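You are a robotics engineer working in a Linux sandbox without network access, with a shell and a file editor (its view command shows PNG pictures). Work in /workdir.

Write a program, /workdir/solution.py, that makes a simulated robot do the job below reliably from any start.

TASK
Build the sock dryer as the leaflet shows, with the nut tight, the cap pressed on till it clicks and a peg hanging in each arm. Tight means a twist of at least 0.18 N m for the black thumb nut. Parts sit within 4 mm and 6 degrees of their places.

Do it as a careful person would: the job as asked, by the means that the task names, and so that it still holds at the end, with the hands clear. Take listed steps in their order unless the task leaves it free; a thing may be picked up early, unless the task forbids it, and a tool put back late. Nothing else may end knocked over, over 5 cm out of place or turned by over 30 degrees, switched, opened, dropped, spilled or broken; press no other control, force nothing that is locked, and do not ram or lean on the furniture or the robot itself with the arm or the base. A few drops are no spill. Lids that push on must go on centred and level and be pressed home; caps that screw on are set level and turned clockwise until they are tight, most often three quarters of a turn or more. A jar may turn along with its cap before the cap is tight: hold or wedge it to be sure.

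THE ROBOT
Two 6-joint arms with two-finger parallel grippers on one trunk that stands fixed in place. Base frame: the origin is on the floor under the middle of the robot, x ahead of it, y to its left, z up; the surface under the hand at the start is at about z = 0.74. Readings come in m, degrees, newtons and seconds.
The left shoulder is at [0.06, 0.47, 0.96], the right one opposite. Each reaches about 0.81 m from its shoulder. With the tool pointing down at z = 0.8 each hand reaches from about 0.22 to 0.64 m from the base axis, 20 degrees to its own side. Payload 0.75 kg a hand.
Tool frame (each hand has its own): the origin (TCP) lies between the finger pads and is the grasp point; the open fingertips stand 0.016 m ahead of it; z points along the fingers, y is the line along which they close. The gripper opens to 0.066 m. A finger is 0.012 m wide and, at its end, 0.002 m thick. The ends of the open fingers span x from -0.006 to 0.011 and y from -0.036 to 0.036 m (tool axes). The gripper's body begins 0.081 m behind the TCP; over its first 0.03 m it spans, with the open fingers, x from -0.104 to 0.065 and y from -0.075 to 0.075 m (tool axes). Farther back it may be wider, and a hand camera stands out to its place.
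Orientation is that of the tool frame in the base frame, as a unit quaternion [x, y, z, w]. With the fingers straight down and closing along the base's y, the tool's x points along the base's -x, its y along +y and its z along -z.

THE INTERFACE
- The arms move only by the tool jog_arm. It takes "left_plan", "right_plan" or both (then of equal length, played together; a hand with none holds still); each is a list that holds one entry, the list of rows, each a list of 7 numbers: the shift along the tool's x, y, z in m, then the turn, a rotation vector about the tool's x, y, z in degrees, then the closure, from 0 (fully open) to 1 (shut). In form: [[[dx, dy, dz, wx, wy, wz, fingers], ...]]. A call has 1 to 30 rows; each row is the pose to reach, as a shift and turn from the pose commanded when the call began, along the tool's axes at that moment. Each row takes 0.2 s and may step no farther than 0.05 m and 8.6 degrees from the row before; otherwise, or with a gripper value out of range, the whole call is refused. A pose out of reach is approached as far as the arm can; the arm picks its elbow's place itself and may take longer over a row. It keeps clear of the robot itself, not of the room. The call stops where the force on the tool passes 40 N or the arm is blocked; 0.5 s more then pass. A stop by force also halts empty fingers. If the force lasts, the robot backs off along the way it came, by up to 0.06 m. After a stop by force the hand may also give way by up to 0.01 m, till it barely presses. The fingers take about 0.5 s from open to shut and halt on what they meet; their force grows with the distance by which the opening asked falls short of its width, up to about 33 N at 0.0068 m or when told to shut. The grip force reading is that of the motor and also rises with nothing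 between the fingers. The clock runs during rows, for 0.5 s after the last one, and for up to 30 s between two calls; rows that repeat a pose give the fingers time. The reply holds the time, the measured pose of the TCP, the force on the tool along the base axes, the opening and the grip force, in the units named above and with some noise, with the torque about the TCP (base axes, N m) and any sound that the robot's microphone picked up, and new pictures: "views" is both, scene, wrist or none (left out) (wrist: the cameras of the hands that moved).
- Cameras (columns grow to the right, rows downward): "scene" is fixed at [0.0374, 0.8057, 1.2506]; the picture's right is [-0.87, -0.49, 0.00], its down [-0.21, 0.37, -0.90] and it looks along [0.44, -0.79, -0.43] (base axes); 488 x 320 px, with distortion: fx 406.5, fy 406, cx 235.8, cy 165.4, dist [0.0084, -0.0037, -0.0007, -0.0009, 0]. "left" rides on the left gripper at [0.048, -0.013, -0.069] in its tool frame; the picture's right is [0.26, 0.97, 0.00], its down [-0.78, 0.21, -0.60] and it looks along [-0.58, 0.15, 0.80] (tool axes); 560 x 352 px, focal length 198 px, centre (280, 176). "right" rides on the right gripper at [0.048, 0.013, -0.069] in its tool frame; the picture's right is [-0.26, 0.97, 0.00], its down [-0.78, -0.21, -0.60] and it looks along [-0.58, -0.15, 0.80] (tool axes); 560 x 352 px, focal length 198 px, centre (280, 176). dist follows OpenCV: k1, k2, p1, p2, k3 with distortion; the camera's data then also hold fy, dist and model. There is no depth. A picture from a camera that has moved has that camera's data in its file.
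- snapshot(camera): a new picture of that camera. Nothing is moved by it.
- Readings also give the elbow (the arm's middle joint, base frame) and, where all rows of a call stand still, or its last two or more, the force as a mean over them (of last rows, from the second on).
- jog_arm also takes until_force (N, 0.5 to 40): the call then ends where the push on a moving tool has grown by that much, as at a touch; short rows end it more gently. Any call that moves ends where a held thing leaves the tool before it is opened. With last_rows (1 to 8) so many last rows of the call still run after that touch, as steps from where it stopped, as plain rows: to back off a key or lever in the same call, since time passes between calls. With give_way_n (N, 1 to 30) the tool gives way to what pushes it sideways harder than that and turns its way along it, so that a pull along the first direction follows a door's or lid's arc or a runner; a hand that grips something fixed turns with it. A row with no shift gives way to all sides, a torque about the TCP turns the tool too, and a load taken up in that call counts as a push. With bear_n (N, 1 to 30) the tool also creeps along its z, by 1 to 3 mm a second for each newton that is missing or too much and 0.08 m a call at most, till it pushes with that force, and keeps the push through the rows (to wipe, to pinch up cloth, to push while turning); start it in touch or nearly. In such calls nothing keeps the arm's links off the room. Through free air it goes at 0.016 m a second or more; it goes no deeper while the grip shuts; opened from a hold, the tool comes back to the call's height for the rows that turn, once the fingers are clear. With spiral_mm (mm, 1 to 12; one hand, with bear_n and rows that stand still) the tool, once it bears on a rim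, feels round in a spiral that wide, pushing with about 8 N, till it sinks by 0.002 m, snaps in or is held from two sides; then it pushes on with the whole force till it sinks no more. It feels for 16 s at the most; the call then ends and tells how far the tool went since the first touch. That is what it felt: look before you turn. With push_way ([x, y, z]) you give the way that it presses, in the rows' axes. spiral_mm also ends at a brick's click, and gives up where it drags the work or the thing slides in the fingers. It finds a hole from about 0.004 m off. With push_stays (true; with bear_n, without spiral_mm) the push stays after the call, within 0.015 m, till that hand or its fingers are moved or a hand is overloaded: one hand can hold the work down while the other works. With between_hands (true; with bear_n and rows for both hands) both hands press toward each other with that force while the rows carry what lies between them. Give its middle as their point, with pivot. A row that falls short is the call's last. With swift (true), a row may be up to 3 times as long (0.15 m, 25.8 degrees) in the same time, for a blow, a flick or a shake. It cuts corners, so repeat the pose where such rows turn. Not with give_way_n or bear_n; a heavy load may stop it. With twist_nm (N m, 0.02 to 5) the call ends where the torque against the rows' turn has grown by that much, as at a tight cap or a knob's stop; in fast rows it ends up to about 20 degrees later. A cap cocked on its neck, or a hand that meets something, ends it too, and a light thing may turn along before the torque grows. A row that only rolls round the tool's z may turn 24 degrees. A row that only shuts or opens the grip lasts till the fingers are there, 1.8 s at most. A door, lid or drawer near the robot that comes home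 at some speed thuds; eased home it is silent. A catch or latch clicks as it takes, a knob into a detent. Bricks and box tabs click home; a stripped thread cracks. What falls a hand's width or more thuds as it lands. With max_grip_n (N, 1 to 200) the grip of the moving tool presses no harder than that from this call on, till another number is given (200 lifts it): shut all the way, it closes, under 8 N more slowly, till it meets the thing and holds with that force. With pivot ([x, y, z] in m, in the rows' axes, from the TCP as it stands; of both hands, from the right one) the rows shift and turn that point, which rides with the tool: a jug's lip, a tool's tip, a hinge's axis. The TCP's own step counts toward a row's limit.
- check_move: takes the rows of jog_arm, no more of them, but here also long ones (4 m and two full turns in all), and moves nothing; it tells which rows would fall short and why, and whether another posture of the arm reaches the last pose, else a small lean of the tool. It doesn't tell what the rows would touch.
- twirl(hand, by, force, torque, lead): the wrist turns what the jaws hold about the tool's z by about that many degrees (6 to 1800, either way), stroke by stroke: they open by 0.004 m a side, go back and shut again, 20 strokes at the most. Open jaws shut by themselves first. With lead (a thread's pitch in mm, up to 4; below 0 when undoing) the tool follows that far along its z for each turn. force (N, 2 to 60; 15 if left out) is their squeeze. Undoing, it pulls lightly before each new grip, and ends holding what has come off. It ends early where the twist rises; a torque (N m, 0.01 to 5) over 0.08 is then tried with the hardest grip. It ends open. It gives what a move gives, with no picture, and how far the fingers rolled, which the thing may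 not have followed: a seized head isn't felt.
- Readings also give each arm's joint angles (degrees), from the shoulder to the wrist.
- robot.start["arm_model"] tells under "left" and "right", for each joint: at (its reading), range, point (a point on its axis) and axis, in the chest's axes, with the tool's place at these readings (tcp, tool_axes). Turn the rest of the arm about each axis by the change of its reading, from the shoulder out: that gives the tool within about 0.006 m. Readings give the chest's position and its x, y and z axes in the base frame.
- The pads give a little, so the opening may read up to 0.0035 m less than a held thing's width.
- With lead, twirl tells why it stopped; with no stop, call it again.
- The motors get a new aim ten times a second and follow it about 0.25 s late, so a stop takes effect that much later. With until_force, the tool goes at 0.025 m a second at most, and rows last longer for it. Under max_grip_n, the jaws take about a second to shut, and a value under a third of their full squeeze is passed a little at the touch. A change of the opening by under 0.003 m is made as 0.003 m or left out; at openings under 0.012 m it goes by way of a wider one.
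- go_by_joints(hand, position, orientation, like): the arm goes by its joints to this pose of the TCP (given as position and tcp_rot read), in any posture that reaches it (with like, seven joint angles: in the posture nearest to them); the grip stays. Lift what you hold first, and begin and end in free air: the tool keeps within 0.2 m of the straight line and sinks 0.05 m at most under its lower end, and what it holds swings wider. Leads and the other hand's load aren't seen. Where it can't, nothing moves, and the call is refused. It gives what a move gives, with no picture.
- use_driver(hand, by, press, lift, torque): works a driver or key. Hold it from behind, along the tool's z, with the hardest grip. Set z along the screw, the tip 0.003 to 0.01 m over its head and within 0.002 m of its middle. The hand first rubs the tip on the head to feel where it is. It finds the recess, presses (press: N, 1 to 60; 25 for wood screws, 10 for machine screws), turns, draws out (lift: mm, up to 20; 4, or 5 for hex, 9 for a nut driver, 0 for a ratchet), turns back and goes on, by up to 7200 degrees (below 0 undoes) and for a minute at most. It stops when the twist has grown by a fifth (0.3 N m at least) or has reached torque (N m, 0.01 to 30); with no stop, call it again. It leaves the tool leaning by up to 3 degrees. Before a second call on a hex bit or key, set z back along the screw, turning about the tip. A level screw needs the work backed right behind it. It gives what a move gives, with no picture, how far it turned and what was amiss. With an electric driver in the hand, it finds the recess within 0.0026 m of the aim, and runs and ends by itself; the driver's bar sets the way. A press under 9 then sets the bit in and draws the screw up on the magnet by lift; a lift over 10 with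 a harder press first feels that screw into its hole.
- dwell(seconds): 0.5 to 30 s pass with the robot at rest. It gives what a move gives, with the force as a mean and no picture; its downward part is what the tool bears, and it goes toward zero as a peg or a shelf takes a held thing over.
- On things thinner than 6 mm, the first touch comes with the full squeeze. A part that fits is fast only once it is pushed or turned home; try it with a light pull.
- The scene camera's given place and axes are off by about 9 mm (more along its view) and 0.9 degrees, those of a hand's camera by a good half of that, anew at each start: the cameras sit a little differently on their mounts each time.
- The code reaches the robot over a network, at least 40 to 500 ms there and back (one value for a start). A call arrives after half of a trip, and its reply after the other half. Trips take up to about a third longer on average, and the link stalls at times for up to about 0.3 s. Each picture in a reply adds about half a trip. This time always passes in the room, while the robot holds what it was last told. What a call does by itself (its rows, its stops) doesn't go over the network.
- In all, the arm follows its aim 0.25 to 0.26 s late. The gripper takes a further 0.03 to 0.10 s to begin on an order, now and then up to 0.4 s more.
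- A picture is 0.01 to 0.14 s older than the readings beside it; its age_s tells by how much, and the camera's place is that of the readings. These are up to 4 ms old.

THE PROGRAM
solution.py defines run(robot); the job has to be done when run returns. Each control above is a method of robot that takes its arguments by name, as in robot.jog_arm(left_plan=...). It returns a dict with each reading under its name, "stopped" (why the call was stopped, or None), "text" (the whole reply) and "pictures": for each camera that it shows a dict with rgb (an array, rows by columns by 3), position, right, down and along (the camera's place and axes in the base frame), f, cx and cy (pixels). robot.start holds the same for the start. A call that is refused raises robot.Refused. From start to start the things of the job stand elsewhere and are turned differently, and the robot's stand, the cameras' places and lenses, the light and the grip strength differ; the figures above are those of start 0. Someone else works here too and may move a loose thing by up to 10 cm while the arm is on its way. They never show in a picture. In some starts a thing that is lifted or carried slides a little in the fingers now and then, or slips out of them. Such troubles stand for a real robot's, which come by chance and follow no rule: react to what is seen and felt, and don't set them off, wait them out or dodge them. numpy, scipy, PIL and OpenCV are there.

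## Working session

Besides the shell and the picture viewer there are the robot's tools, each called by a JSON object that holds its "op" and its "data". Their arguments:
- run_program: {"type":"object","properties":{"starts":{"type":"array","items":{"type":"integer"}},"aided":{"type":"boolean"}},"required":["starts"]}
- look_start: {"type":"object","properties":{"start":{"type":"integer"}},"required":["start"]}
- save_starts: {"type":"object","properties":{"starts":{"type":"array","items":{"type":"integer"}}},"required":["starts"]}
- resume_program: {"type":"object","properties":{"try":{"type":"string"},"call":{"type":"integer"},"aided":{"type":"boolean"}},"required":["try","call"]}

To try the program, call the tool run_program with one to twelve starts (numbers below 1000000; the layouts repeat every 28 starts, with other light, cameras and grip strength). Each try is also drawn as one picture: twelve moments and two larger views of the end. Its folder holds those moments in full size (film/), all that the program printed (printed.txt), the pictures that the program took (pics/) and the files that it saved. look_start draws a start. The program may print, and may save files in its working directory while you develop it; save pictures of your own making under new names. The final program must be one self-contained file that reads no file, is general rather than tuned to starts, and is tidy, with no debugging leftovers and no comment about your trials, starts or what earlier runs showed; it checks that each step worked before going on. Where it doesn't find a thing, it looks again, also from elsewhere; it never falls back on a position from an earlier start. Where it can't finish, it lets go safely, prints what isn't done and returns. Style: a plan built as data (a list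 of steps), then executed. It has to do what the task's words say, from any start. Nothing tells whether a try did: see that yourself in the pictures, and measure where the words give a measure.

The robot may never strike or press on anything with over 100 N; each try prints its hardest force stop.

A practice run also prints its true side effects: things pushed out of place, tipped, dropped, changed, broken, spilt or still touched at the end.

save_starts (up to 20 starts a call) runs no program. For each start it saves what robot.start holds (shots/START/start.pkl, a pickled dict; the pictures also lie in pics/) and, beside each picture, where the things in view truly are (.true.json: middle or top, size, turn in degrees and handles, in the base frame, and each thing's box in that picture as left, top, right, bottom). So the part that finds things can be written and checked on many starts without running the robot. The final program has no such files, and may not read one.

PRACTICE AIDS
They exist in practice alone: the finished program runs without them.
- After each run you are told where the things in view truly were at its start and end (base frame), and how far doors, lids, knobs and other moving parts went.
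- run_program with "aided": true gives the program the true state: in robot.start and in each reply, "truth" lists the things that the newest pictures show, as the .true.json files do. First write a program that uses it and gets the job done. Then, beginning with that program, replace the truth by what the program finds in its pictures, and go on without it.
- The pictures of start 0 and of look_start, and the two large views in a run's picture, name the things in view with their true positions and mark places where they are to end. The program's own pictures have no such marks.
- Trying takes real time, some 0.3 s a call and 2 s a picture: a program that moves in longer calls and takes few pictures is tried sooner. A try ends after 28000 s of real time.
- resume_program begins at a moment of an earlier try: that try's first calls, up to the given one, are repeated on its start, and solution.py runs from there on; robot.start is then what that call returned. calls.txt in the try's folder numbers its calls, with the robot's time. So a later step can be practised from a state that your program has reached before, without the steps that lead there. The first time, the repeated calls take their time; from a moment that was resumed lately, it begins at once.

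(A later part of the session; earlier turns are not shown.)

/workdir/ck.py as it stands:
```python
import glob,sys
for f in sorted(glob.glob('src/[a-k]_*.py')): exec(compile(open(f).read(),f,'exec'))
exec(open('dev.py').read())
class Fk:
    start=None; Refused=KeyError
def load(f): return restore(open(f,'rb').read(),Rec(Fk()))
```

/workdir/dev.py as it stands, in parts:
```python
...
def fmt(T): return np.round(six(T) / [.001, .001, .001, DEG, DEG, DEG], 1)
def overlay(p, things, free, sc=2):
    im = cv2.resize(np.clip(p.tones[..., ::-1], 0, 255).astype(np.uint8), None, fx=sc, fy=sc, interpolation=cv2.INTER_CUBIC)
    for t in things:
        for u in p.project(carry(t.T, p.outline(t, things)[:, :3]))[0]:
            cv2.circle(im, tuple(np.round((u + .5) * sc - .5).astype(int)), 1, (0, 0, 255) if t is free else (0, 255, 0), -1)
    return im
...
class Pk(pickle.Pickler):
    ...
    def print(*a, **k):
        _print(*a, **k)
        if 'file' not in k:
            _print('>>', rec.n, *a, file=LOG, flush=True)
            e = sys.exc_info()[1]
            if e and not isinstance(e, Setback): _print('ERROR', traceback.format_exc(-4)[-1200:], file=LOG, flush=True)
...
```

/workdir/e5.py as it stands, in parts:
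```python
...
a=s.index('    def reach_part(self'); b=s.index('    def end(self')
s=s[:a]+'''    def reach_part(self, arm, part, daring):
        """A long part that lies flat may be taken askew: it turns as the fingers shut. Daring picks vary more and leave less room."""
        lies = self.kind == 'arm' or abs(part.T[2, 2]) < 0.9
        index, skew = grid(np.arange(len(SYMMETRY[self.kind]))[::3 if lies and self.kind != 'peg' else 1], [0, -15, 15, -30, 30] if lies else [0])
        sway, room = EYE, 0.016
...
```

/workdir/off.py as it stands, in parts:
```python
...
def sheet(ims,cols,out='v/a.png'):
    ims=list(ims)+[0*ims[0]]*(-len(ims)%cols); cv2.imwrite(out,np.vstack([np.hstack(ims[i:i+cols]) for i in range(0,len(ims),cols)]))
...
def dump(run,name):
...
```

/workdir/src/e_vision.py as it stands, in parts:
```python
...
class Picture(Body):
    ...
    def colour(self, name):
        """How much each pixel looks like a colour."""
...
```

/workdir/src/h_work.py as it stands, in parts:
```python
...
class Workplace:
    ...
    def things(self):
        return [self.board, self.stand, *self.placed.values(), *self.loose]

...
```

{"op": "run_program", "data": {"starts": [138,125,115,135,136,123,132,122,133,129,118], "aided": true}}

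```text
start 138: the program ran to its end; ended at 3680 s after 2064 calls; force stops 0; side effects: none; picture: runs/035_start138/film.png
truly, at the start (base frame, m): peg dish middle [0.4, 0.346, 0.77], turned -94.0 degrees; mast sleeve middle [0.48, 0.304, 0.77], turned -111.0 degrees; mast sleeve middle [0.432, 0.227, 0.77], turned -175.0 degrees; dryer hub middle [0.595, -0.144, 0.761], turned 43.0 degrees; dryer arm middle [0.633, 0.402, 0.768], turned -167.0 degrees; hanging peg middle [0.661, -0.155, 0.789], turned -90.0 degrees; dryer arm middle [0.548, 0.358, 0.757], turned 92.0 degrees; hanging peg middle [0.661, -0.202, 0.789], turned -90.0 degrees; dryer arm middle [0.634, 0.333, 0.768], turned 0.0 degrees; hanging peg middle [0.661, -0.249, 0.789], turned -90.0 degrees; dryer arm middle [0.634, 0.287, 0.768], turned 0.0 degrees; hanging peg middle [0.661, -0.296, 0.789], turned -90.0 degrees; hanging peg middle [0.661, -0.343, 0.789], turned -90.0 degrees; dryer arm middle [0.737, 0.331, 0.749], turned 93.0 degrees; hanging peg middle [0.661, -0.39, 0.789], turned -90.0 degrees; clamp disc middle [0.577, -0.288, 0.753], turned -146.0 degrees
truly, at the end (base frame, m): peg dish middle [0.586, 0.021, 0.79], turned -61.0 degrees; mast sleeve middle [0.586, 0.021, 0.874], turned -102.0 degrees; mast sleeve middle [0.586, 0.022, 0.832], turned 112.0 degrees; dryer hub middle [0.586, 0.021, 0.907], turned 91.0 degrees; dryer arm middle [0.584, 0.091, 0.917], turned 91.0 degrees; hanging peg middle [0.488, 0.074, 0.916], turned -68.0 degrees; dryer arm middle [0.648, -0.013, 0.917], turned -28.0 degrees; hanging peg middle [0.583, 0.133, 0.916], turned 103.0 degrees; dryer arm middle [0.588, -0.049, 0.917], turned -88.0 degrees; hanging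 peg middle [0.59, -0.091, 0.916], turned -30.0 degrees; dryer arm middle [0.525, 0.054, 0.917], turned 152.0 degrees; hanging peg middle [0.685, -0.033, 0.916], turned 160.0 degrees; dryer arm middle [0.646, 0.058, 0.917], turned 32.0 degrees; hanging peg middle [0.68, 0.081, 0.915], turned -48.0 degrees; dryer arm middle [0.526, -0.016, 0.917], turned -148.0 degrees; hanging peg middle [0.491, -0.037, 0.915], turned -149.0 degrees
arm 1: the arm is not where it was
arm 6: something holds the left hand off the arm
arm 6: something holds the left hand off the arm
peg 1: the peg needs a new grip
peg 1: the peg needs a new grip
peg 1: the peg needs a new grip
peg 2: the peg needs a new grip
peg 2: the peg needs a new grip
peg 2: the peg needs a new grip
peg 2: the peg needs a new grip
peg 6: the peg has shifted in the hand
peg 6: the peg has shifted in the hand
DONE 3662

start 125: the program ran to its end; ended at 3545 s after 1831 calls; force stops 0; side effects: none; picture: runs/035_start125/film.png
truly, at the start (base frame, m): peg dish middle [0.356, 0.408, 0.77], turned 60.0 degrees; mast sleeve middle [0.471, 0.378, 0.77], turned -29.0 degrees; mast sleeve middle [0.463, 0.262, 0.77], turned 82.0 degrees; dryer hub middle [0.359, -0.239, 0.761], turned 45.0 degrees; dryer arm middle [0.504, 0.463, 0.752], turned 103.0 degrees; hanging peg middle [0.611, -0.155, 0.789], turned -90.0 degrees; dryer arm middle [0.584, 0.379, 0.768], turned 0.0 degrees; hanging peg middle [0.611, -0.202, 0.789], turned -90.0 degrees; dryer arm middle [0.584, 0.333, 0.768], turned 0.0 degrees; hanging peg middle [0.611, -0.249, 0.789], turned -90.0 degrees; dryer arm middle [0.584, 0.287, 0.768], turned 0.0 degrees; hanging peg middle [0.611, -0.296, 0.789], turned -90.0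 degrees; dryer arm middle [0.573, 0.206, 0.768], turned 126.0 degrees; hanging peg middle [0.611, -0.343, 0.789], turned -90.0 degrees; dryer arm middle [0.695, 0.277, 0.749], turned 96.0 degrees; hanging peg middle [0.611, -0.39, 0.789], turned -90.0 degrees
truly, at the end (base frame, m): peg dish middle [0.533, 0.024, 0.79], turned 110.0 degrees; mast sleeve middle [0.533, 0.024, 0.832], turned 4.0 degrees; mast sleeve middle [0.533, 0.025, 0.874], turned -58.0 degrees; dryer hub middle [0.533, 0.024, 0.907], turned 153.0 degrees; dryer arm middle [0.592, 0.064, 0.917], turned 34.0 degrees; hanging peg middle [0.539, -0.087, 0.916], turned -109.0 degrees; dryer arm middle [0.471, 0.057, 0.917], turned 153.0 degrees; hanging peg middle [0.529, 0.135, 0.915], turned -45.0 degrees; dryer arm middle [0.536, -0.045, 0.917], turned -88.0 degrees; hanging peg middle [0.439, -0.035, 0.919], turned -85.0 degrees; dryer arm middle [0.595, -0.007, 0.917], turned -27.0 degrees; hanging peg middle [0.435, 0.076, 0.916], turned 12.0 degrees; dryer arm middle [0.53, 0.095, 0.917], turned 92.0 degrees; hanging peg middle [0.625, 0.087, 0.915], turned -86.0 degrees; dryer arm middle [0.474, -0.013, 0.919], turned -148.0 degrees; hanging peg middle [0.632, -0.027, 0.915], turned -105.0 degrees
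arm 3: the arm is not where it was
nut: no nut can be taken
nut: no nut can be taken
peg 1: the peg has shifted in the hand
peg 2: the peg has shifted in the hand
peg 5: the peg has shifted in the hand
DONE 3537

start 115: the program ran to its end; ended at 3471 s after 1800 calls; force stops 0; side effects: none; picture: runs/035_start115/film.png
truly, at the start (base frame, m): peg dish middle [0.441, 0.383, 0.77], turned 44.0 degrees; mast sleeve middle [0.496, 0.261, 0.77], turned 65.0 degrees; mast sleeve middle [0.71, 0.349, 0.752], turned -100.0 degrees; dryer hub middle [0.5, -0.218, 0.761], turned 47.0 degrees; dryer arm middle [0.574, 0.427, 0.752], turned -151.0 degrees; hanging peg middle [0.611, -0.205, 0.789], turned -90.0 degrees; dryer arm middle [0.584, 0.329, 0.768], turned 0.0 degrees; hanging peg middle [0.611, -0.252, 0.789], turned -90.0 degrees; dryer arm middle [0.584, 0.283, 0.768], turned 0.0 degrees; hanging peg middle [0.611, -0.299, 0.789], turned -90.0 degrees; dryer arm middle [0.374, 0.219, 0.757], turned -61.0 degrees; hanging peg middle [0.611, -0.346, 0.789], turned -90.0 degrees; dryer arm middle [0.584, 0.191, 0.768], turned 0.0 degrees; hanging peg middle [0.611, -0.393, 0.789], turned -90.0 degrees; dryer arm middle [0.584, 0.145, 0.768], turned 0.0 degrees; hanging peg middle [0.611, -0.44, 0.789], turned -90.0 degrees
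truly, at the end (base frame, m): peg dish middle [0.541, -0.035, 0.79], turned 94.0 degrees; mast sleeve middle [0.541, -0.034, 0.874], turned 19.0 degrees; mast sleeve middle [0.541, -0.035, 0.832], turned -62.0 degrees; dryer hub middle [0.54, -0.034, 0.907], turned 142.0 degrees; dryer arm middle [0.595, -0.078, 0.917], turned -39.0 degrees; hanging peg middle [0.628, -0.103, 0.916], turned -118.0 degrees; dryer arm middle [0.551, 0.035, 0.917], turned 81.0 degrees; hanging peg middle [0.558, 0.076, 0.915], turned -57.0 degrees; dryer arm middle [0.531, -0.103, 0.918], turned -98.0 degrees; hanging peg middle [0.525, -0.144, 0.916], turned -40.0 degrees; dryer arm middle [0.605, -0.008, 0.917], turned 22.0 degrees; hanging peg middle [0.435, -0.075, 0.915], turned -57.0 degrees; dryer arm middle [0.485, 0.01, 0.917], turned 142.0 degrees; hanging peg middle [0.452, 0.036, 0.915], turned -99.0 degrees; dryer arm middle [0.475, -0.06, 0.917], turned -159.0 degrees; hanging peg middle [0.643, 0.008, 0.916], turned -98.0 degrees
lower sleeve: the sleeve is not where it was
arm 5: the right hand missed the arm
peg 1: the peg needs a new grip
peg 4: the peg has shifted in the hand
DONE 3457

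start 135: the program ran to its end; ended at 4956 s after 2267 calls; force stops 0; side effects: none; picture: runs/035_start135/film.png
truly, at the start (base frame, m): peg dish middle [0.434, 0.259, 0.77], turned -80.0 degrees; mast sleeve middle [0.547, 0.349, 0.752], turned -2.0 degrees; mast sleeve middle [0.459, 0.113, 0.77], turned 103.0 degrees; dryer hub middle [0.494, -0.299, 0.761], turned -90.0 degrees; dryer arm middle [0.584, 0.275, 0.768], turned 0.0 degrees; hanging peg middle [0.611, -0.305, 0.789], turned -90.0 degrees; dryer arm middle [0.584, 0.229, 0.768], turned 0.0 degrees; hanging peg middle [0.611, -0.352, 0.789], turned -90.0 degrees; dryer arm middle [0.373, 0.136, 0.752], turned 21.0 degrees; hanging peg middle [0.611, -0.399, 0.789], turned -90.0 degrees; dryer arm middle [0.584, 0.137, 0.768], turned 0.0 degrees; hanging peg middle [0.611, -0.446, 0.789], turned -90.0 degrees; dryer arm middle [0.584, 0.091, 0.768], turned 0.0 degrees; hanging peg middle [0.611, -0.493, 0.789], turned -90.0 degrees; dryer arm middle [0.584, 0.045, 0.768], turned 0.0 degrees; hanging peg middle [0.611, -0.54, 0.789], turned -90.0 degrees
truly, at the end (base frame, m): peg dish middle [0.538, -0.131, 0.79], turned -79.0 degrees; mast sleeve middle [0.537, -0.132, 0.832], turned -109.0 degrees; mast sleeve middle [0.537, -0.132, 0.874], turned 84.0 degrees; dryer hub middle [0.537, -0.132, 0.907], turned -28.0 degrees; dryer arm middle [0.539, -0.202, 0.915], turned -88.0 degrees; hanging peg middle [0.612, -0.305, 0.789], turned -90.0 degrees; dryer arm middle [0.599, -0.165, 0.914], turned -28.0 degrees; hanging peg middle [0.612, -0.352, 0.789], turned -90.0 degrees; dryer arm middle [0.535, -0.061, 0.914], turned 92.0 degrees; hanging peg middle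 [0.612, -0.399, 0.789], turned -90.0 degrees; dryer arm middle [0.597, -0.095, 0.914], turned 32.0 degrees; hanging peg middle [0.612, -0.446, 0.789], turned -90.0 degrees; dryer arm middle [0.474, -0.099, 0.915], turned 152.0 degrees; hanging peg middle [0.612, -0.493, 0.789], turned -90.0 degrees; dryer arm middle [0.585, 0.045, 0.768], turned 0.0 degrees; hanging peg middle [0.612, -0.54, 0.789], turned -90.0 degrees
dish: the dish needs a new grip
upper sleeve: the sleeve is not where it was
upper sleeve: no sleeve can be taken
upper sleeve: the sleeve is not where it was
arm 2: no arm can be taken
arm 2: no arm can be taken
arm 3: the arm is not where it was
arm 5: the arm is not where it was
arm 5: no arm can be taken
arm 5: no arm can be taken
arm 6: no arm can be taken
arm 6: no arm can be taken
arm 6: no arm can be taken
arm 6: the left arm was stopped
arm 6: no arm can be taken
arm 6: no arm can be taken
arm 6: no arm can be taken
arm 6: no arm can be taken
arm 6: no arm can be taken
arm 6: no arm can be taken
FAILED 10 arm 6

start 136: the program ran to its end; ended at 2625 s after 1407 calls; force stops 0; side effects: none; picture: runs/035_start136/film.png
truly, at the start (base frame, m): peg dish middle [0.355, 0.381, 0.77], turned 84.0 degrees; mast sleeve middle [0.321, 0.275, 0.77], turned -90.0 degrees; mast sleeve middle [0.267, 0.496, 0.761], turned 20.0 degrees; dryer hub middle [0.449, -0.288, 0.761], turned -16.0 degrees; dryer arm middle [0.473, 0.459, 0.763], turned -40.0 degrees; hanging peg middle [0.511, -0.155, 0.789], turned -90.0 degrees; dryer arm middle [0.484, 0.379, 0.768], turned 0.0 degrees; hanging peg middle [0.511, -0.202, 0.789], turned -90.0 degrees; dryer arm middle [0.484, 0.333, 0.768], turned 0.0 degrees; hanging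 peg middle [0.511, -0.249, 0.789], turned -90.0 degrees; dryer arm middle [0.484, 0.287, 0.768], turned 0.0 degrees; hanging peg middle [0.511, -0.296, 0.789], turned -90.0 degrees; dryer arm middle [0.484, 0.241, 0.768], turned 0.0 degrees; hanging peg middle [0.511, -0.343, 0.789], turned -90.0 degrees; dryer arm middle [0.484, 0.195, 0.768], turned 0.0 degrees; hanging peg middle [0.511, -0.39, 0.789], turned -90.0 degrees
truly, at the end (base frame, m): peg dish middle [0.443, 0.018, 0.79], turned -132.0 degrees; mast sleeve middle [0.443, 0.018, 0.832], turned -134.0 degrees; mast sleeve middle [0.442, 0.017, 0.874], turned -124.0 degrees; dryer hub middle [0.442, 0.018, 0.907], turned 85.0 degrees; dryer arm middle [0.5, -0.022, 0.917], turned -34.0 degrees; hanging peg middle [0.342, -0.031, 0.915], turned -115.0 degrees; dryer arm middle [0.448, 0.088, 0.917], turned 86.0 degrees; hanging peg middle [0.435, -0.093, 0.915], turned -74.0 degrees; dryer arm middle [0.384, 0.057, 0.917], turned 146.0 degrees; hanging peg middle [0.349, 0.081, 0.915], turned 25.0 degrees; dryer arm middle [0.437, -0.052, 0.917], turned -94.0 degrees; hanging peg middle [0.534, -0.046, 0.915], turned -132.0 degrees; dryer arm middle [0.506, 0.047, 0.917], turned 25.0 degrees; hanging peg middle [0.45, 0.13, 0.915], turned 6.0 degrees; dryer arm middle [0.379, -0.013, 0.917], turned -154.0 degrees; hanging peg middle [0.544, 0.065, 0.915], turned -75.0 degrees
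disc: the disc has shifted in the hand
tighten the nut: no free way for the right arm
tighten the nut: no free way for the right arm
tighten the nut: no free way for the right arm
DONE 2611

start 123: the program ran to its end; ended at 2670 s after 1545 calls; force stops 0; side effects: none; picture: runs/035_start123/film.png
truly, at the start (base frame, m): peg dish middle [0.308, 0.167, 0.77], turned -59.0 degrees; mast sleeve middle [0.502, 0.348, 0.752], turned -177.0 degrees; mast sleeve middle [0.371, 0.055, 0.77], turned -90.0 degrees; dryer hub middle [0.325, -0.301, 0.761], turned 118.0 degrees; dryer arm middle [0.432, 0.304, 0.752], turned -25.0 degrees; hanging peg middle [0.561, -0.305, 0.789], turned -90.0 degrees; dryer arm middle [0.534, 0.229, 0.768], turned 0.0 degrees; hanging peg middle [0.561, -0.352, 0.789], turned -90.0 degrees; dryer arm middle [0.534, 0.183, 0.768], turned 0.0 degrees; hanging peg middle [0.561, -0.399, 0.789], turned -90.0 degrees; dryer arm middle [0.436, 0.148, 0.757], turned 73.0 degrees; hanging peg middle [0.561, -0.446, 0.789], turned -90.0 degrees; dryer arm middle [0.534, 0.091, 0.768], turned 0.0 degrees; hanging peg middle [0.561, -0.493, 0.789], turned -90.0 degrees; dryer arm middle [0.639, 0.044, 0.748], turned -82.0 degrees; hanging peg middle [0.561, -0.54, 0.789], turned -90.0 degrees
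truly, at the end (base frame, m): peg dish middle [0.484, -0.133, 0.79], turned -65.0 degrees; mast sleeve middle [0.484, -0.134, 0.874], turned -161.0 degrees; mast sleeve middle [0.484, -0.133, 0.832], turned 20.0 degrees; dryer hub middle [0.484, -0.134, 0.907], turned -38.0 degrees; dryer arm middle [0.54, -0.177, 0.917], turned -38.0 degrees; hanging peg middle [0.396, -0.066, 0.916], turned 82.0 degrees; dryer arm middle [0.429, -0.091, 0.917], turned 142.0 degrees; hanging peg middle [0.501, -0.023, 0.915], turned -143.0 degrees; dryer arm middle [0.473, -0.204, 0.917], turned -99.0 degrees; hanging peg middle [0.587, -0.091, 0.916], turned -97.0 degrees; dryer arm middle [0.549, -0.108, 0.917], turned 22.0 degrees; hanging peg middle [0.574, -0.203, 0.915], turned -119.0 degrees; dryer arm middle [0.495, -0.065, 0.917], turned 81.0 degrees; hanging peg middle [0.468, -0.244, 0.915], turned -59.0 degrees; dryer arm middle [0.419, -0.16, 0.917], turned -158.0 degrees; hanging peg middle [0.381, -0.175, 0.915], turned -58.0 degrees
arm 6: the arm has shifted in the hand
disc: the left arm was stopped
disc: the left arm was stopped
DONE 2660

start 132: the program ran to its end; ended at 2588 s after 1478 calls; force stops 0; side effects: none; picture: runs/035_start132/film.png
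truly, at the start (base frame, m): peg dish middle [0.391, 0.316, 0.769], turned -133.0 degrees; mast sleeve middle [0.323, 0.218, 0.77], turned -73.0 degrees; mast sleeve middle [0.662, 0.125, 0.752], turned 81.0 degrees; dryer hub middle [0.422, -0.352, 0.761], turned -17.0 degrees; dryer arm middle [0.548, 0.327, 0.748], turned 12.0 degrees; hanging peg middle [0.561, -0.305, 0.789], turned -90.0 degrees; dryer arm middle [0.534, 0.229, 0.768], turned 0.0 degrees; hanging peg middle [0.561, -0.352, 0.789], turned -90.0 degrees; dryer arm middle [0.367, 0.126, 0.757], turned 119.0 degrees; hanging peg middle [0.561, -0.399, 0.789], turned -90.0 degrees; dryer arm middle [0.519, 0.172, 0.768], turned 11.0 degrees; hanging peg middle [0.561, -0.446, 0.789], turned -90.0 degrees; dryer arm middle [0.534, 0.091, 0.768], turned 0.0 degrees; hanging peg middle [0.561, -0.493, 0.789], turned -90.0 degrees; dryer arm middle [0.534, 0.045, 0.768], turned 0.0 degrees; hanging peg middle [0.561, -0.54, 0.789], turned -90.0 degrees
truly, at the end (base frame, m): peg dish middle [0.488, -0.13, 0.79], turned 87.0 degrees; mast sleeve middle [0.489, -0.13, 0.832], turned -4.0 degrees; mast sleeve middle [0.488, -0.13, 0.874], turned 175.0 degrees; dryer hub middle [0.488, -0.13, 0.907], turned 33.0 degrees; dryer arm middle [0.484, -0.06, 0.917], turned 94.0 degrees; hanging peg middle [0.395, -0.191, 0.915], turned -46.0 degrees; dryer arm middle [0.425, -0.098, 0.917], turned 154.0 degrees; hanging peg middle [0.587, -0.18, 0.916], turned -106.0 degrees; dryer arm middle [0.547, -0.091, 0.917], turned 34.0 degrees; hanging peg middle [0.581, -0.067, 0.915], turned -86.0 degrees; dryer arm middle [0.492, -0.2, 0.917], turned -87.0 degrees; hanging peg middle [0.388, -0.08, 0.915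], turned 112.0 degrees; dryer arm middle [0.429, -0.168, 0.917], turned -146.0 degrees; hanging peg middle [0.481, -0.018, 0.915], turned -106.0 degrees; dryer arm middle [0.551, -0.161, 0.917], turned -27.0 degrees; hanging peg middle [0.494, -0.243, 0.915], turned -68.0 degrees
disc: the disc is not where it was
peg 5: something holds the right hand off the peg
DONE 2580

start 122: the program ran to its end; ended at 3411 s after 1603 calls; force stops 0; side effects: none; picture: runs/035_start122/film.png
truly, at the start (base frame, m): peg dish middle [0.421, 0.38, 0.77], turned -90.0 degrees; mast sleeve middle [0.471, 0.271, 0.77], turned 51.0 degrees; mast sleeve middle [0.691, 0.25, 0.761], turned -9.0 degrees; dryer hub middle [0.527, -0.225, 0.761], turned -92.0 degrees; dryer arm middle [0.513, 0.469, 0.752], turned 79.0 degrees; hanging peg middle [0.611, -0.155, 0.789], turned -90.0 degrees; dryer arm middle [0.584, 0.379, 0.768], turned 0.0 degrees; hanging peg middle [0.611, -0.202, 0.789], turned -90.0 degrees; dryer arm middle [0.584, 0.333, 0.768], turned 0.0 degrees; hanging peg middle [0.611, -0.249, 0.789], turned -90.0 degrees; dryer arm middle [0.41, 0.487, 0.754], turned 163.0 degrees; hanging peg middle [0.611, -0.296, 0.789], turned -90.0 degrees; dryer arm middle [0.584, 0.241, 0.768], turned 0.0 degrees; hanging peg middle [0.611, -0.343, 0.789], turned -90.0 degrees; dryer arm middle [0.584, 0.195, 0.768], turned 0.0 degrees; hanging peg middle [0.611, -0.39, 0.789], turned -90.0 degrees
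truly, at the end (base frame, m): peg dish middle [0.537, 0.023, 0.79], turned 104.0 degrees; mast sleeve middle [0.537, 0.023, 0.832], turned -27.0 degrees; mast sleeve middle [0.537, 0.023, 0.874], turned -6.0 degrees; dryer hub middle [0.537, 0.023, 0.907], turned -90.0 degrees; dryer arm middle [0.598, -0.012, 0.917], turned -29.0 degrees; hanging peg middle [0.441, 0.081, 0.915], turned -90.0 degrees; dryer arm middle [0.536, 0.093, 0.917], turned 91.0 degrees; hanging peg middle [0.634, -0.031, 0.915], turned -25.0 degrees; dryer arm middle [0.476, 0.058, 0.917], turned 149.0 degrees; hanging peg middle [0.535, 0.134, 0.916], turned 70.0 degrees; dryer arm middle [0.596, 0.06, 0.917], turned 33.0 degrees; hanging peg middle [0.63, 0.083, 0.915], turned 14.0 degrees; dryer arm middle [0.537, -0.047, 0.917], turned -89.0 degrees; hanging peg middle [0.538, -0.088, 0.915], turned -91.0 degrees; dryer arm middle [0.476, -0.011, 0.917], turned -151.0 degrees; hanging peg middle [0.44, -0.03, 0.916], turned -72.0 degrees
DONE 3398

start 133: the program ran to its end; ended at 3265 s after 1534 calls; force stops 0; side effects: none; picture: runs/035_start133/film.png
truly, at the start (base frame, m): peg dish middle [0.371, 0.33, 0.77], turned -90.0 degrees; mast sleeve middle [0.404, 0.248, 0.77], turned -107.0 degrees; mast sleeve middle [0.37, 0.142, 0.77], turned -13.0 degrees; dryer hub middle [0.319, -0.297, 0.761], turned 105.0 degrees; dryer arm middle [0.412, 0.433, 0.749], turned -11.0 degrees; hanging peg middle [0.561, -0.205, 0.789], turned -90.0 degrees; dryer arm middle [0.534, 0.329, 0.768], turned 0.0 degrees; hanging peg middle [0.561, -0.252, 0.789], turned -90.0 degrees; dryer arm middle [0.534, 0.283, 0.768], turned 0.0 degrees; hanging peg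 middle [0.561, -0.299, 0.789], turned -90.0 degrees; dryer arm middle [0.494, 0.233, 0.768], turned 1.0 degrees; hanging peg middle [0.561, -0.346, 0.789], turned -90.0 degrees; dryer arm middle [0.66, 0.242, 0.748], turned -74.0 degrees; hanging peg middle [0.561, -0.393, 0.789], turned -90.0 degrees; dryer arm middle [0.534, 0.145, 0.768], turned 0.0 degrees; hanging peg middle [0.561, -0.44, 0.789], turned -90.0 degrees
truly, at the end (base frame, m): peg dish middle [0.484, -0.034, 0.79], turned 146.0 degrees; mast sleeve middle [0.484, -0.034, 0.832], turned -79.0 degrees; mast sleeve middle [0.485, -0.034, 0.874], turned -136.0 degrees; dryer hub middle [0.485, -0.034, 0.907], turned -33.0 degrees; dryer arm middle [0.548, -0.002, 0.917], turned 26.0 degrees; hanging peg middle [0.48, -0.145, 0.916], turned -149.0 degrees; dryer arm middle [0.425, 0.004, 0.917], turned 148.0 degrees; hanging peg middle [0.586, 0.018, 0.915], turned -9.0 degrees; dryer arm middle [0.482, -0.103, 0.917], turned -93.0 degrees; hanging peg middle [0.49, 0.079, 0.915], turned -152.0 degrees; dryer arm middle [0.488, 0.037, 0.917], turned 88.0 degrees; hanging peg middle [0.579, -0.094, 0.915], turned -111.0 degrees; dryer arm middle [0.543, -0.071, 0.917], turned -33.0 degrees; hanging peg middle [0.391, 0.026, 0.915], turned -135.0 degrees; dryer arm middle [0.423, -0.065, 0.917], turned -153.0 degrees; hanging peg middle [0.386, -0.084, 0.916], turned 109.0 degrees
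peg 6: the peg has shifted in the hand
DONE 3244

start 129: the program ran to its end; ended at 3382 s after 1776 calls; force stops 0; side effects: none; picture: runs/035_start129/film.png
truly, at the start (base frame, m): peg dish middle [0.464, 0.208, 0.77], turned -79.0 degrees; mast sleeve middle [0.433, 0.354, 0.77], turned -78.0 degrees; mast sleeve middle [0.385, 0.124, 0.77], turned 81.0 degrees; dryer hub middle [0.518, -0.241, 0.761], turned 156.0 degrees; dryer arm middle [0.584, 0.325, 0.768], turned 0.0 degrees; hanging peg middle [0.611, -0.255, 0.789], turned -90.0 degrees; dryer arm middle [0.38, 0.364, 0.752], turned -81.0 degrees; hanging peg middle [0.611, -0.302, 0.789], turned -90.0 degrees; dryer arm middle [0.584, 0.233, 0.768], turned 0.0 degrees; hanging peg middle [0.611, -0.349, 0.789], turned -90.0 degrees; dryer arm middle [0.584, 0.187, 0.768], turned 0.0 degrees; hanging peg middle [0.611, -0.396, 0.789], turned -90.0 degrees; dryer arm middle [0.584, 0.141, 0.768], turned 0.0 degrees; hanging peg middle [0.611, -0.443, 0.789], turned -90.0 degrees; dryer arm middle [0.697, 0.135, 0.748], turned 82.0 degrees; hanging peg middle [0.611, -0.49, 0.789], turned -90.0 degrees
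truly, at the end (base frame, m): peg dish middle [0.531, -0.095, 0.79], turned -116.0 degrees; mast sleeve middle [0.531, -0.095, 0.874], turned 161.0 degrees; mast sleeve middle [0.531, -0.096, 0.832], turned 62.0 degrees; dryer hub middle [0.531, -0.095, 0.907], turned -104.0 degrees; dryer arm middle [0.481, -0.045, 0.917], turned 136.0 degrees; hanging peg middle [0.56, 0.014, 0.915], turned -124.0 degrees; dryer arm middle [0.599, -0.076, 0.917], turned 16.0 degrees; hanging peg middle [0.611, -0.174, 0.915], turned -123.0 degrees; dryer arm middle [0.581, -0.145, 0.917], turned -45.0 degrees; hanging peg middle [0.423, -0.125, 0.915], turned -125.0 degrees; dryer arm middle [0.514, -0.163, 0.917], turned -104.0 degrees; hanging peg middle [0.451, -0.016, 0.915], turned -104.0 degrees; dryer arm middle [0.55, -0.027, 0.917], turned 75.0 degrees; hanging peg middle [0.504, -0.203, 0.916], turned 94.0 degrees; dryer arm middle [0.464, -0.114, 0.917], turned -164.0 degrees; hanging peg middle [0.639, -0.065, 0.915], turned -83.0 degrees
dish: the dish needs a new grip
lower sleeve: the sleeve slipped out of the right hand
disc: the disc is not where it was
peg 3: the peg has shifted in the hand
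DONE 3367

start 118: the program ran to its end; ended at 3233 s after 1560 calls; force stops 0; side effects: none; picture: runs/035_start118/film.png
truly, at the start (base frame, m): peg dish middle [0.39, 0.245, 0.77], turned 90.0 degrees; mast sleeve middle [0.303, 0.184, 0.77], turned 73.0 degrees; mast sleeve middle [0.318, 0.116, 0.77], turned -72.0 degrees; dryer hub middle [0.343, -0.249, 0.761], turned 178.0 degrees; dryer arm middle [0.538, 0.372, 0.752], turned -26.0 degrees; hanging peg middle [0.561, -0.255, 0.789], turned -90.0 degrees; dryer arm middle [0.534, 0.279, 0.768], turned 0.0 degrees; hanging peg middle [0.561, -0.302, 0.789], turned -90.0 degrees; dryer arm middle [0.534, 0.233, 0.768], turned 0.0 degrees; hanging peg middle [0.561, -0.349, 0.789], turned -90.0 degrees; dryer arm middle [0.534, 0.187, 0.768], turned 0.0 degrees; hanging peg middle [0.561, -0.396, 0.789], turned -90.0 degrees; dryer arm middle [0.653, 0.1, 0.752], turned 146.0 degrees; hanging peg middle [0.561, -0.443, 0.789], turned -90.0 degrees; dryer arm middle [0.534, 0.095, 0.768], turned 0.0 degrees; hanging peg middle [0.561, -0.49, 0.789], turned -90.0 degrees
truly, at the end (base frame, m): peg dish middle [0.488, -0.08, 0.79], turned -20.0 degrees; mast sleeve middle [0.488, -0.079, 0.832], turned 136.0 degrees; mast sleeve middle [0.488, -0.079, 0.874], turned -95.0 degrees; dryer hub middle [0.487, -0.079, 0.907], turned -33.0 degrees; dryer arm middle [0.55, -0.048, 0.917], turned 27.0 degrees; hanging peg middle [0.581, -0.14, 0.915], turned -112.0 degrees; dryer arm middle [0.483, -0.15, 0.917], turned -93.0 degrees; hanging peg middle [0.394, -0.017, 0.916], turned -92.0 degrees; dryer arm middle [0.429, -0.041, 0.917], turned 146.0 degrees; hanging peg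 middle [0.387, -0.128, 0.915], turned -72.0 degrees; dryer arm middle [0.546, -0.118, 0.917], turned -33.0 degrees; hanging peg middle [0.586, -0.03, 0.916], turned -115.0 degrees; dryer arm middle [0.491, -0.01, 0.917], turned 87.0 degrees; hanging peg middle [0.481, -0.193, 0.915], turned -131.0 degrees; dryer arm middle [0.424, -0.11, 0.917], turned -154.0 degrees; hanging peg middle [0.493, 0.031, 0.916], turned -133.0 degrees
tighten the nut: no free way for the left arm
DONE 3220
```

```bash
cd /workdir; export OMP_NUM_THREADS=1 OPENBLAS_NUM_THREADS=1; sort -k4 -n /tmp/mem035.txt | tail -2; grep -v "sight [0-9]*  stand" runs/035_start135/trace.txt | cut -c1-200 | grep "pick\|>>\|CK\|gather\|STOP\|NOTE" | head -90
```

```text
09:27:57 Mem: 3984 3554 203 13 501 430 4.97 3.20 1.61 7/182 15904
09:28:07 Mem: 3984 3572 204 13 481 411 4.90 3.24 1.64 5/181 15910
   gather 82 24 dish:0.90 hub:0.90 disc:0.86 sleeve:0.87 nut:0.83 cap:0.80 missing ['arm', 'sleeve']
   gather 82 24 arm:0.63 missing ['arm', 'sleeve']
CK 00 call 82 t 151 09:28:45
   pick 15.4s left {} skew 0 w 0.0254 0.041 part [0.428 0.253 0.77 ] pad [-0.    -0.     0.014] z [-0. -0. -1.] q [-31.  31. 100.   2.  49.  -3.]
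>> 95 dish: the dish needs a new grip
   gather 109 4 dish:0.95@[ 0.383 -0.04   0.77 ] up 1.0 missing ['arm', 'sleeve']
   pick 11.8s right {} skew 0 w 0.0254 0.041 part [ 0.383 -0.04   0.77 ] pad [-0.     0.     0.008] z [ 0.62 -0.45 -0.64] q [ 71.  63.  54. -48.  81. -59.]
CK 01 call 178 t 358 09:31:27
   pick 0.5s left {} skew 0 w 0.026 0.042 part [0.542 0.343 0.752] pad [-0. -0. -0.] z [ 0.16 -0.18 -0.97] q [-11.  39.  93. -12.  37. -88.]
CK 02 call 284 t 546 09:34:08
   gather 329 14 sleeve:0.56@[0.325 0.083 0.759] up 0.2 missing ['arm']
   pick 2.2s right {} skew 0 w 0.026 0.042 part [0.325 0.083 0.759] pad [ 0. -0.  0.] z [ 0.16  0.32 -0.94] q [ 65.  54.  63.  -1.  39. -15.]
>> 332 upper sleeve: the sleeve is not where it was
   gather 345 4 missing ['arm', 'sleeve']
   gather 388 18 missing ['arm', 'sleeve']
   gather 425 29 missing ['arm', 'sleeve']
>> 425 upper sleeve: no sleeve can be taken
   gather 470 14 sleeve:0.70@[0.621 0.266 0.763] up 1.0 missing ['arm']
   pick 33.3s left {} skew 0 w 0.026 0.042 part [0.621 0.266 0.763] pad [ 0.    -0.     0.014] z [ 0.18 -0.07 -0.98] q [-20.  55.  55.   2.  58.  -8.]
>> 474 upper sleeve: the sleeve is not where it was
   gather 487 4 missing ['arm', 'sleeve']
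   gather 531 18 missing ['arm', 'sleeve']
   gather 568 29 sleeve:0.76@[0.452 0.107 0.77 ] up 1.0 missing ['arm']
   pick 5.7s right {} skew 0 w 0.026 0.042 part [0.452 0.107 0.77 ] pad [-0. -0. -0.] z [ 0.69  0.34 -0.64] q [ 65.  64.  51. -57.  31.  77.]
CK 03 call 627 t 1334 09:44:16
   pick 22.7s right {} skew 0 w 0.058 0.066 part [ 0.48  -0.306  0.761] pad [0. 0. 0.] z [ 0.29 -0.18 -0.94] q [ 30.  32. 105. -30.  33.  83.]
CK 04 call 682 t 1436 09:45:48
   pick 10.6s left {} skew 0 w 0.0092 0.025 part [0.577 0.129 0.768] pad [-0.04 -0.    0.01] z [ 0.26 -0.   -0.96] q [-39.  51.  62.  14.  54. -45.]
CK 05 call 756 t 1594 09:48:49
   gather 802 14 missing ['arm']
   gather 837 25 missing ['arm']
>> 837 arm 2: no arm can be taken
   gather 882 14 missing ['arm']
   gather 918 25 missing ['arm']
>> 918 arm 2: no arm can be taken
   gather 962 14 arm:0.90@[0.58  0.266 0.767] up 1.0 arm:0.66@[0.579 0.221 0.769] up 1.0 arm:0.62@[0.34  0.177 0.774] up -1.0 arm:0.57@[0.378 0.185 0.801] up -0.8 missing ['arm']
   pick 0.7s left {} skew 0 w 0.0092 0.025 part [0.579 0.221 0.769] pad [-0.04 -0.    0.01] z [ 0.25  0.   -0.97] q [-30.  42.  80.  13.  45. -37.]
CK 06 call 1032 t 2188 09:54:52
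   pick 1.0s left {} skew 0 w 0.0264 0.053 part [0.378 0.185 0.801] pad [0.041 0.    0.012] z [-0.67 -0.7  -0.24] q [-12.  57.  78. -55. 100. 158.]
>> 1039 arm 3: the arm is not where it was
   gather 1051 4 arm:0.70@[0.367 0.131 0.752] up 1.0 missing ['arm']
   pick 0.3s left {} skew 0 w 0.0264 0.042 part [0.367 0.131 0.752] pad [0.041 0.    0.012] z [-0.56 -0.52 -0.65] q [-25.  54.  75. -44.  79. 129.]
CK 07 call 1098 t 2331 09:56:43
   pick 2.6s left {} skew 0 w 0.0092 0.025 part [0.58  0.266 0.767] pad [-0.02  0.    0.01] z [ 0.02 -0.02 -1.  ] q [-22.  49.  65.   2.  64. -23.]
CK 08 call 1166 t 2469 09:58:30
   pick 1.8s left {} skew 0 w 0.0092 0.025 part [0.341 0.178 0.774] pad [-0.02  0.    0.01] z [ 0.15 -0.69 -0.71] q [ -26.   28.  134. -108.   35.   -1.]
>> 1171 arm 5: the arm is not where it was
   gather 1184 4 missing ['arm']
   gather 1229 18 missing ['arm']
   gather 1264 29 missing ['arm']
>> 1264 arm 5: no arm can be taken
   gather 1309 14 missing ['arm']
   gather 1345 25 missing ['arm']
>> 1345 arm 5: no arm can be taken
   gather 1390 14 missing ['arm']
   gather 1427 25 arm:0.77@[0.578 0.083 0.767] up 1.0 missing ['arm']
   pick 0.7s left {} skew 0 w 0.0092 0.025 part [0.578 0.083 0.767] pad [-0.02  0.    0.01] z [ 0.5  -0.   -0.86] q [-44.  55.  59.  31.  46. -61.]
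CK 09 call 1505 t 3221 10:05:55
   gather 1550 14 missing ['arm']
   gather 1585 25 missing ['arm']
>> 1585 arm 6: no arm can be taken
   gather 1630 14 missing ['arm']
   gather 1665 25 missing ['arm']
>> 1665 arm 6: no arm can be taken
   gather 1711 14 missing ['arm']
   gather 1748 25 missing ['arm']
>> 1748 arm 6: no arm can be taken
   NOTE 1774 left hand out of reach, approached as far as the arm can row 12 (row 12: the arm can't take that pose from this posture; short by 0.004 m and 2.0 degrees)
>> 1774 arm 6: the left arm was stopped
   gather 1819 14 missing ['arm']
   gather 1855 25 missing ['arm']
>> 1855 arm 6: no arm can be taken
   gather 1900 14 missing ['arm']
   gather 1935 25 missing ['arm']
>> 1935 arm 6: no arm can be taken
   gather 1982 14 missing ['arm']
   gather 2018 25 missing ['arm']
>> 2018 arm 6: no arm can be taken
   gather 2066 14 missing ['arm']
   gather 2102 25 missing ['arm']
>> 2102 arm 6: no arm can be taken
   gather 2147 14 missing ['arm']
   gather 2185 25 missing ['arm']
>> 2185 arm 6: no arm can be taken
   gather 2229 14 missing ['arm']
   gather 2266 25 missing ['arm']
>> 2266 arm 6: no arm can be taken
CK 10 call 2266 t 4945 10:22:36
>> 2266 FAILED 10 arm 6
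```

View /workdir/runs/035_start135/film.png

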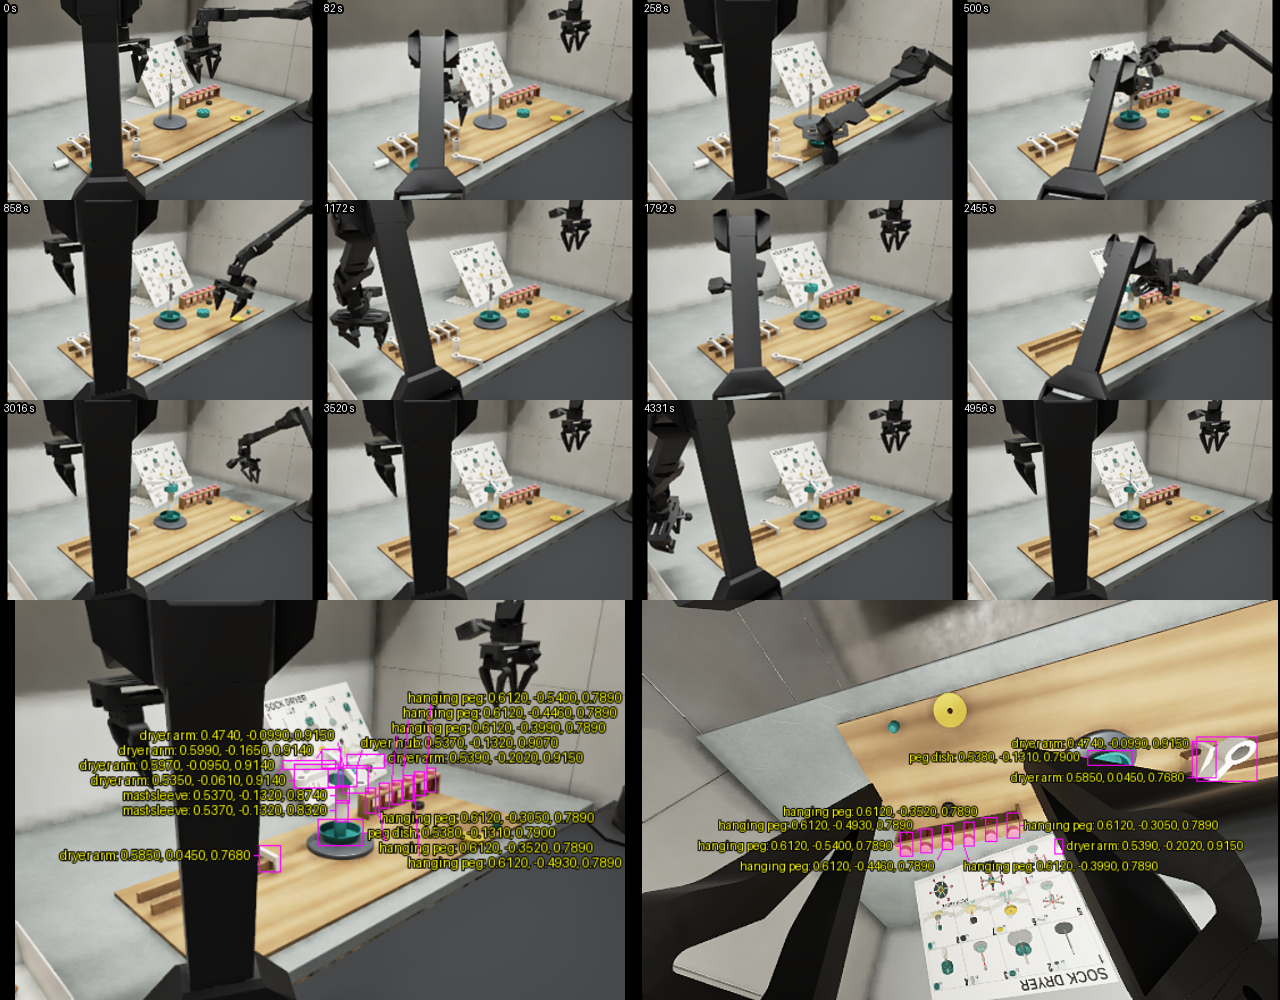

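```bash
cd /workdir; export OMP_NUM_THREADS=1 OPENBLAS_NUM_THREADS=1; cat > t92.py <<'E'
from off import *
b,P,k=dump(sys.argv[1],sys.argv[2])
print([a.gains for a in b.arms], [np.round(a.errors[:6],3) for a in b.arms], fmt(b.layout))
ims=[]
for i in map(int,sys.argv[3:]):
    p=P[i]
    ims+= [overlay(p,b.things()[:2],None,1), cv2.cvtColor((p.colour('white')*255).astype(np.uint8),cv2.COLOR_GRAY2BGR)]
sheet(ims,2)
E
python3 t92.py 035_start135 g0082 1 13 14 16
```

```text
[array([1.192, 0.959, 0.894], dtype=float32), array([0.995, 0.987, 1.019], dtype=float32)] [array([ 0.   ,  0.001,  0.001, -0.003,  0.004, -0.001]), array([-0.   , -0.002,  0.001, -0.002,  0.008, -0.014])] [ 525.1 -136.8    0.     0.     0.    -0.6]
```

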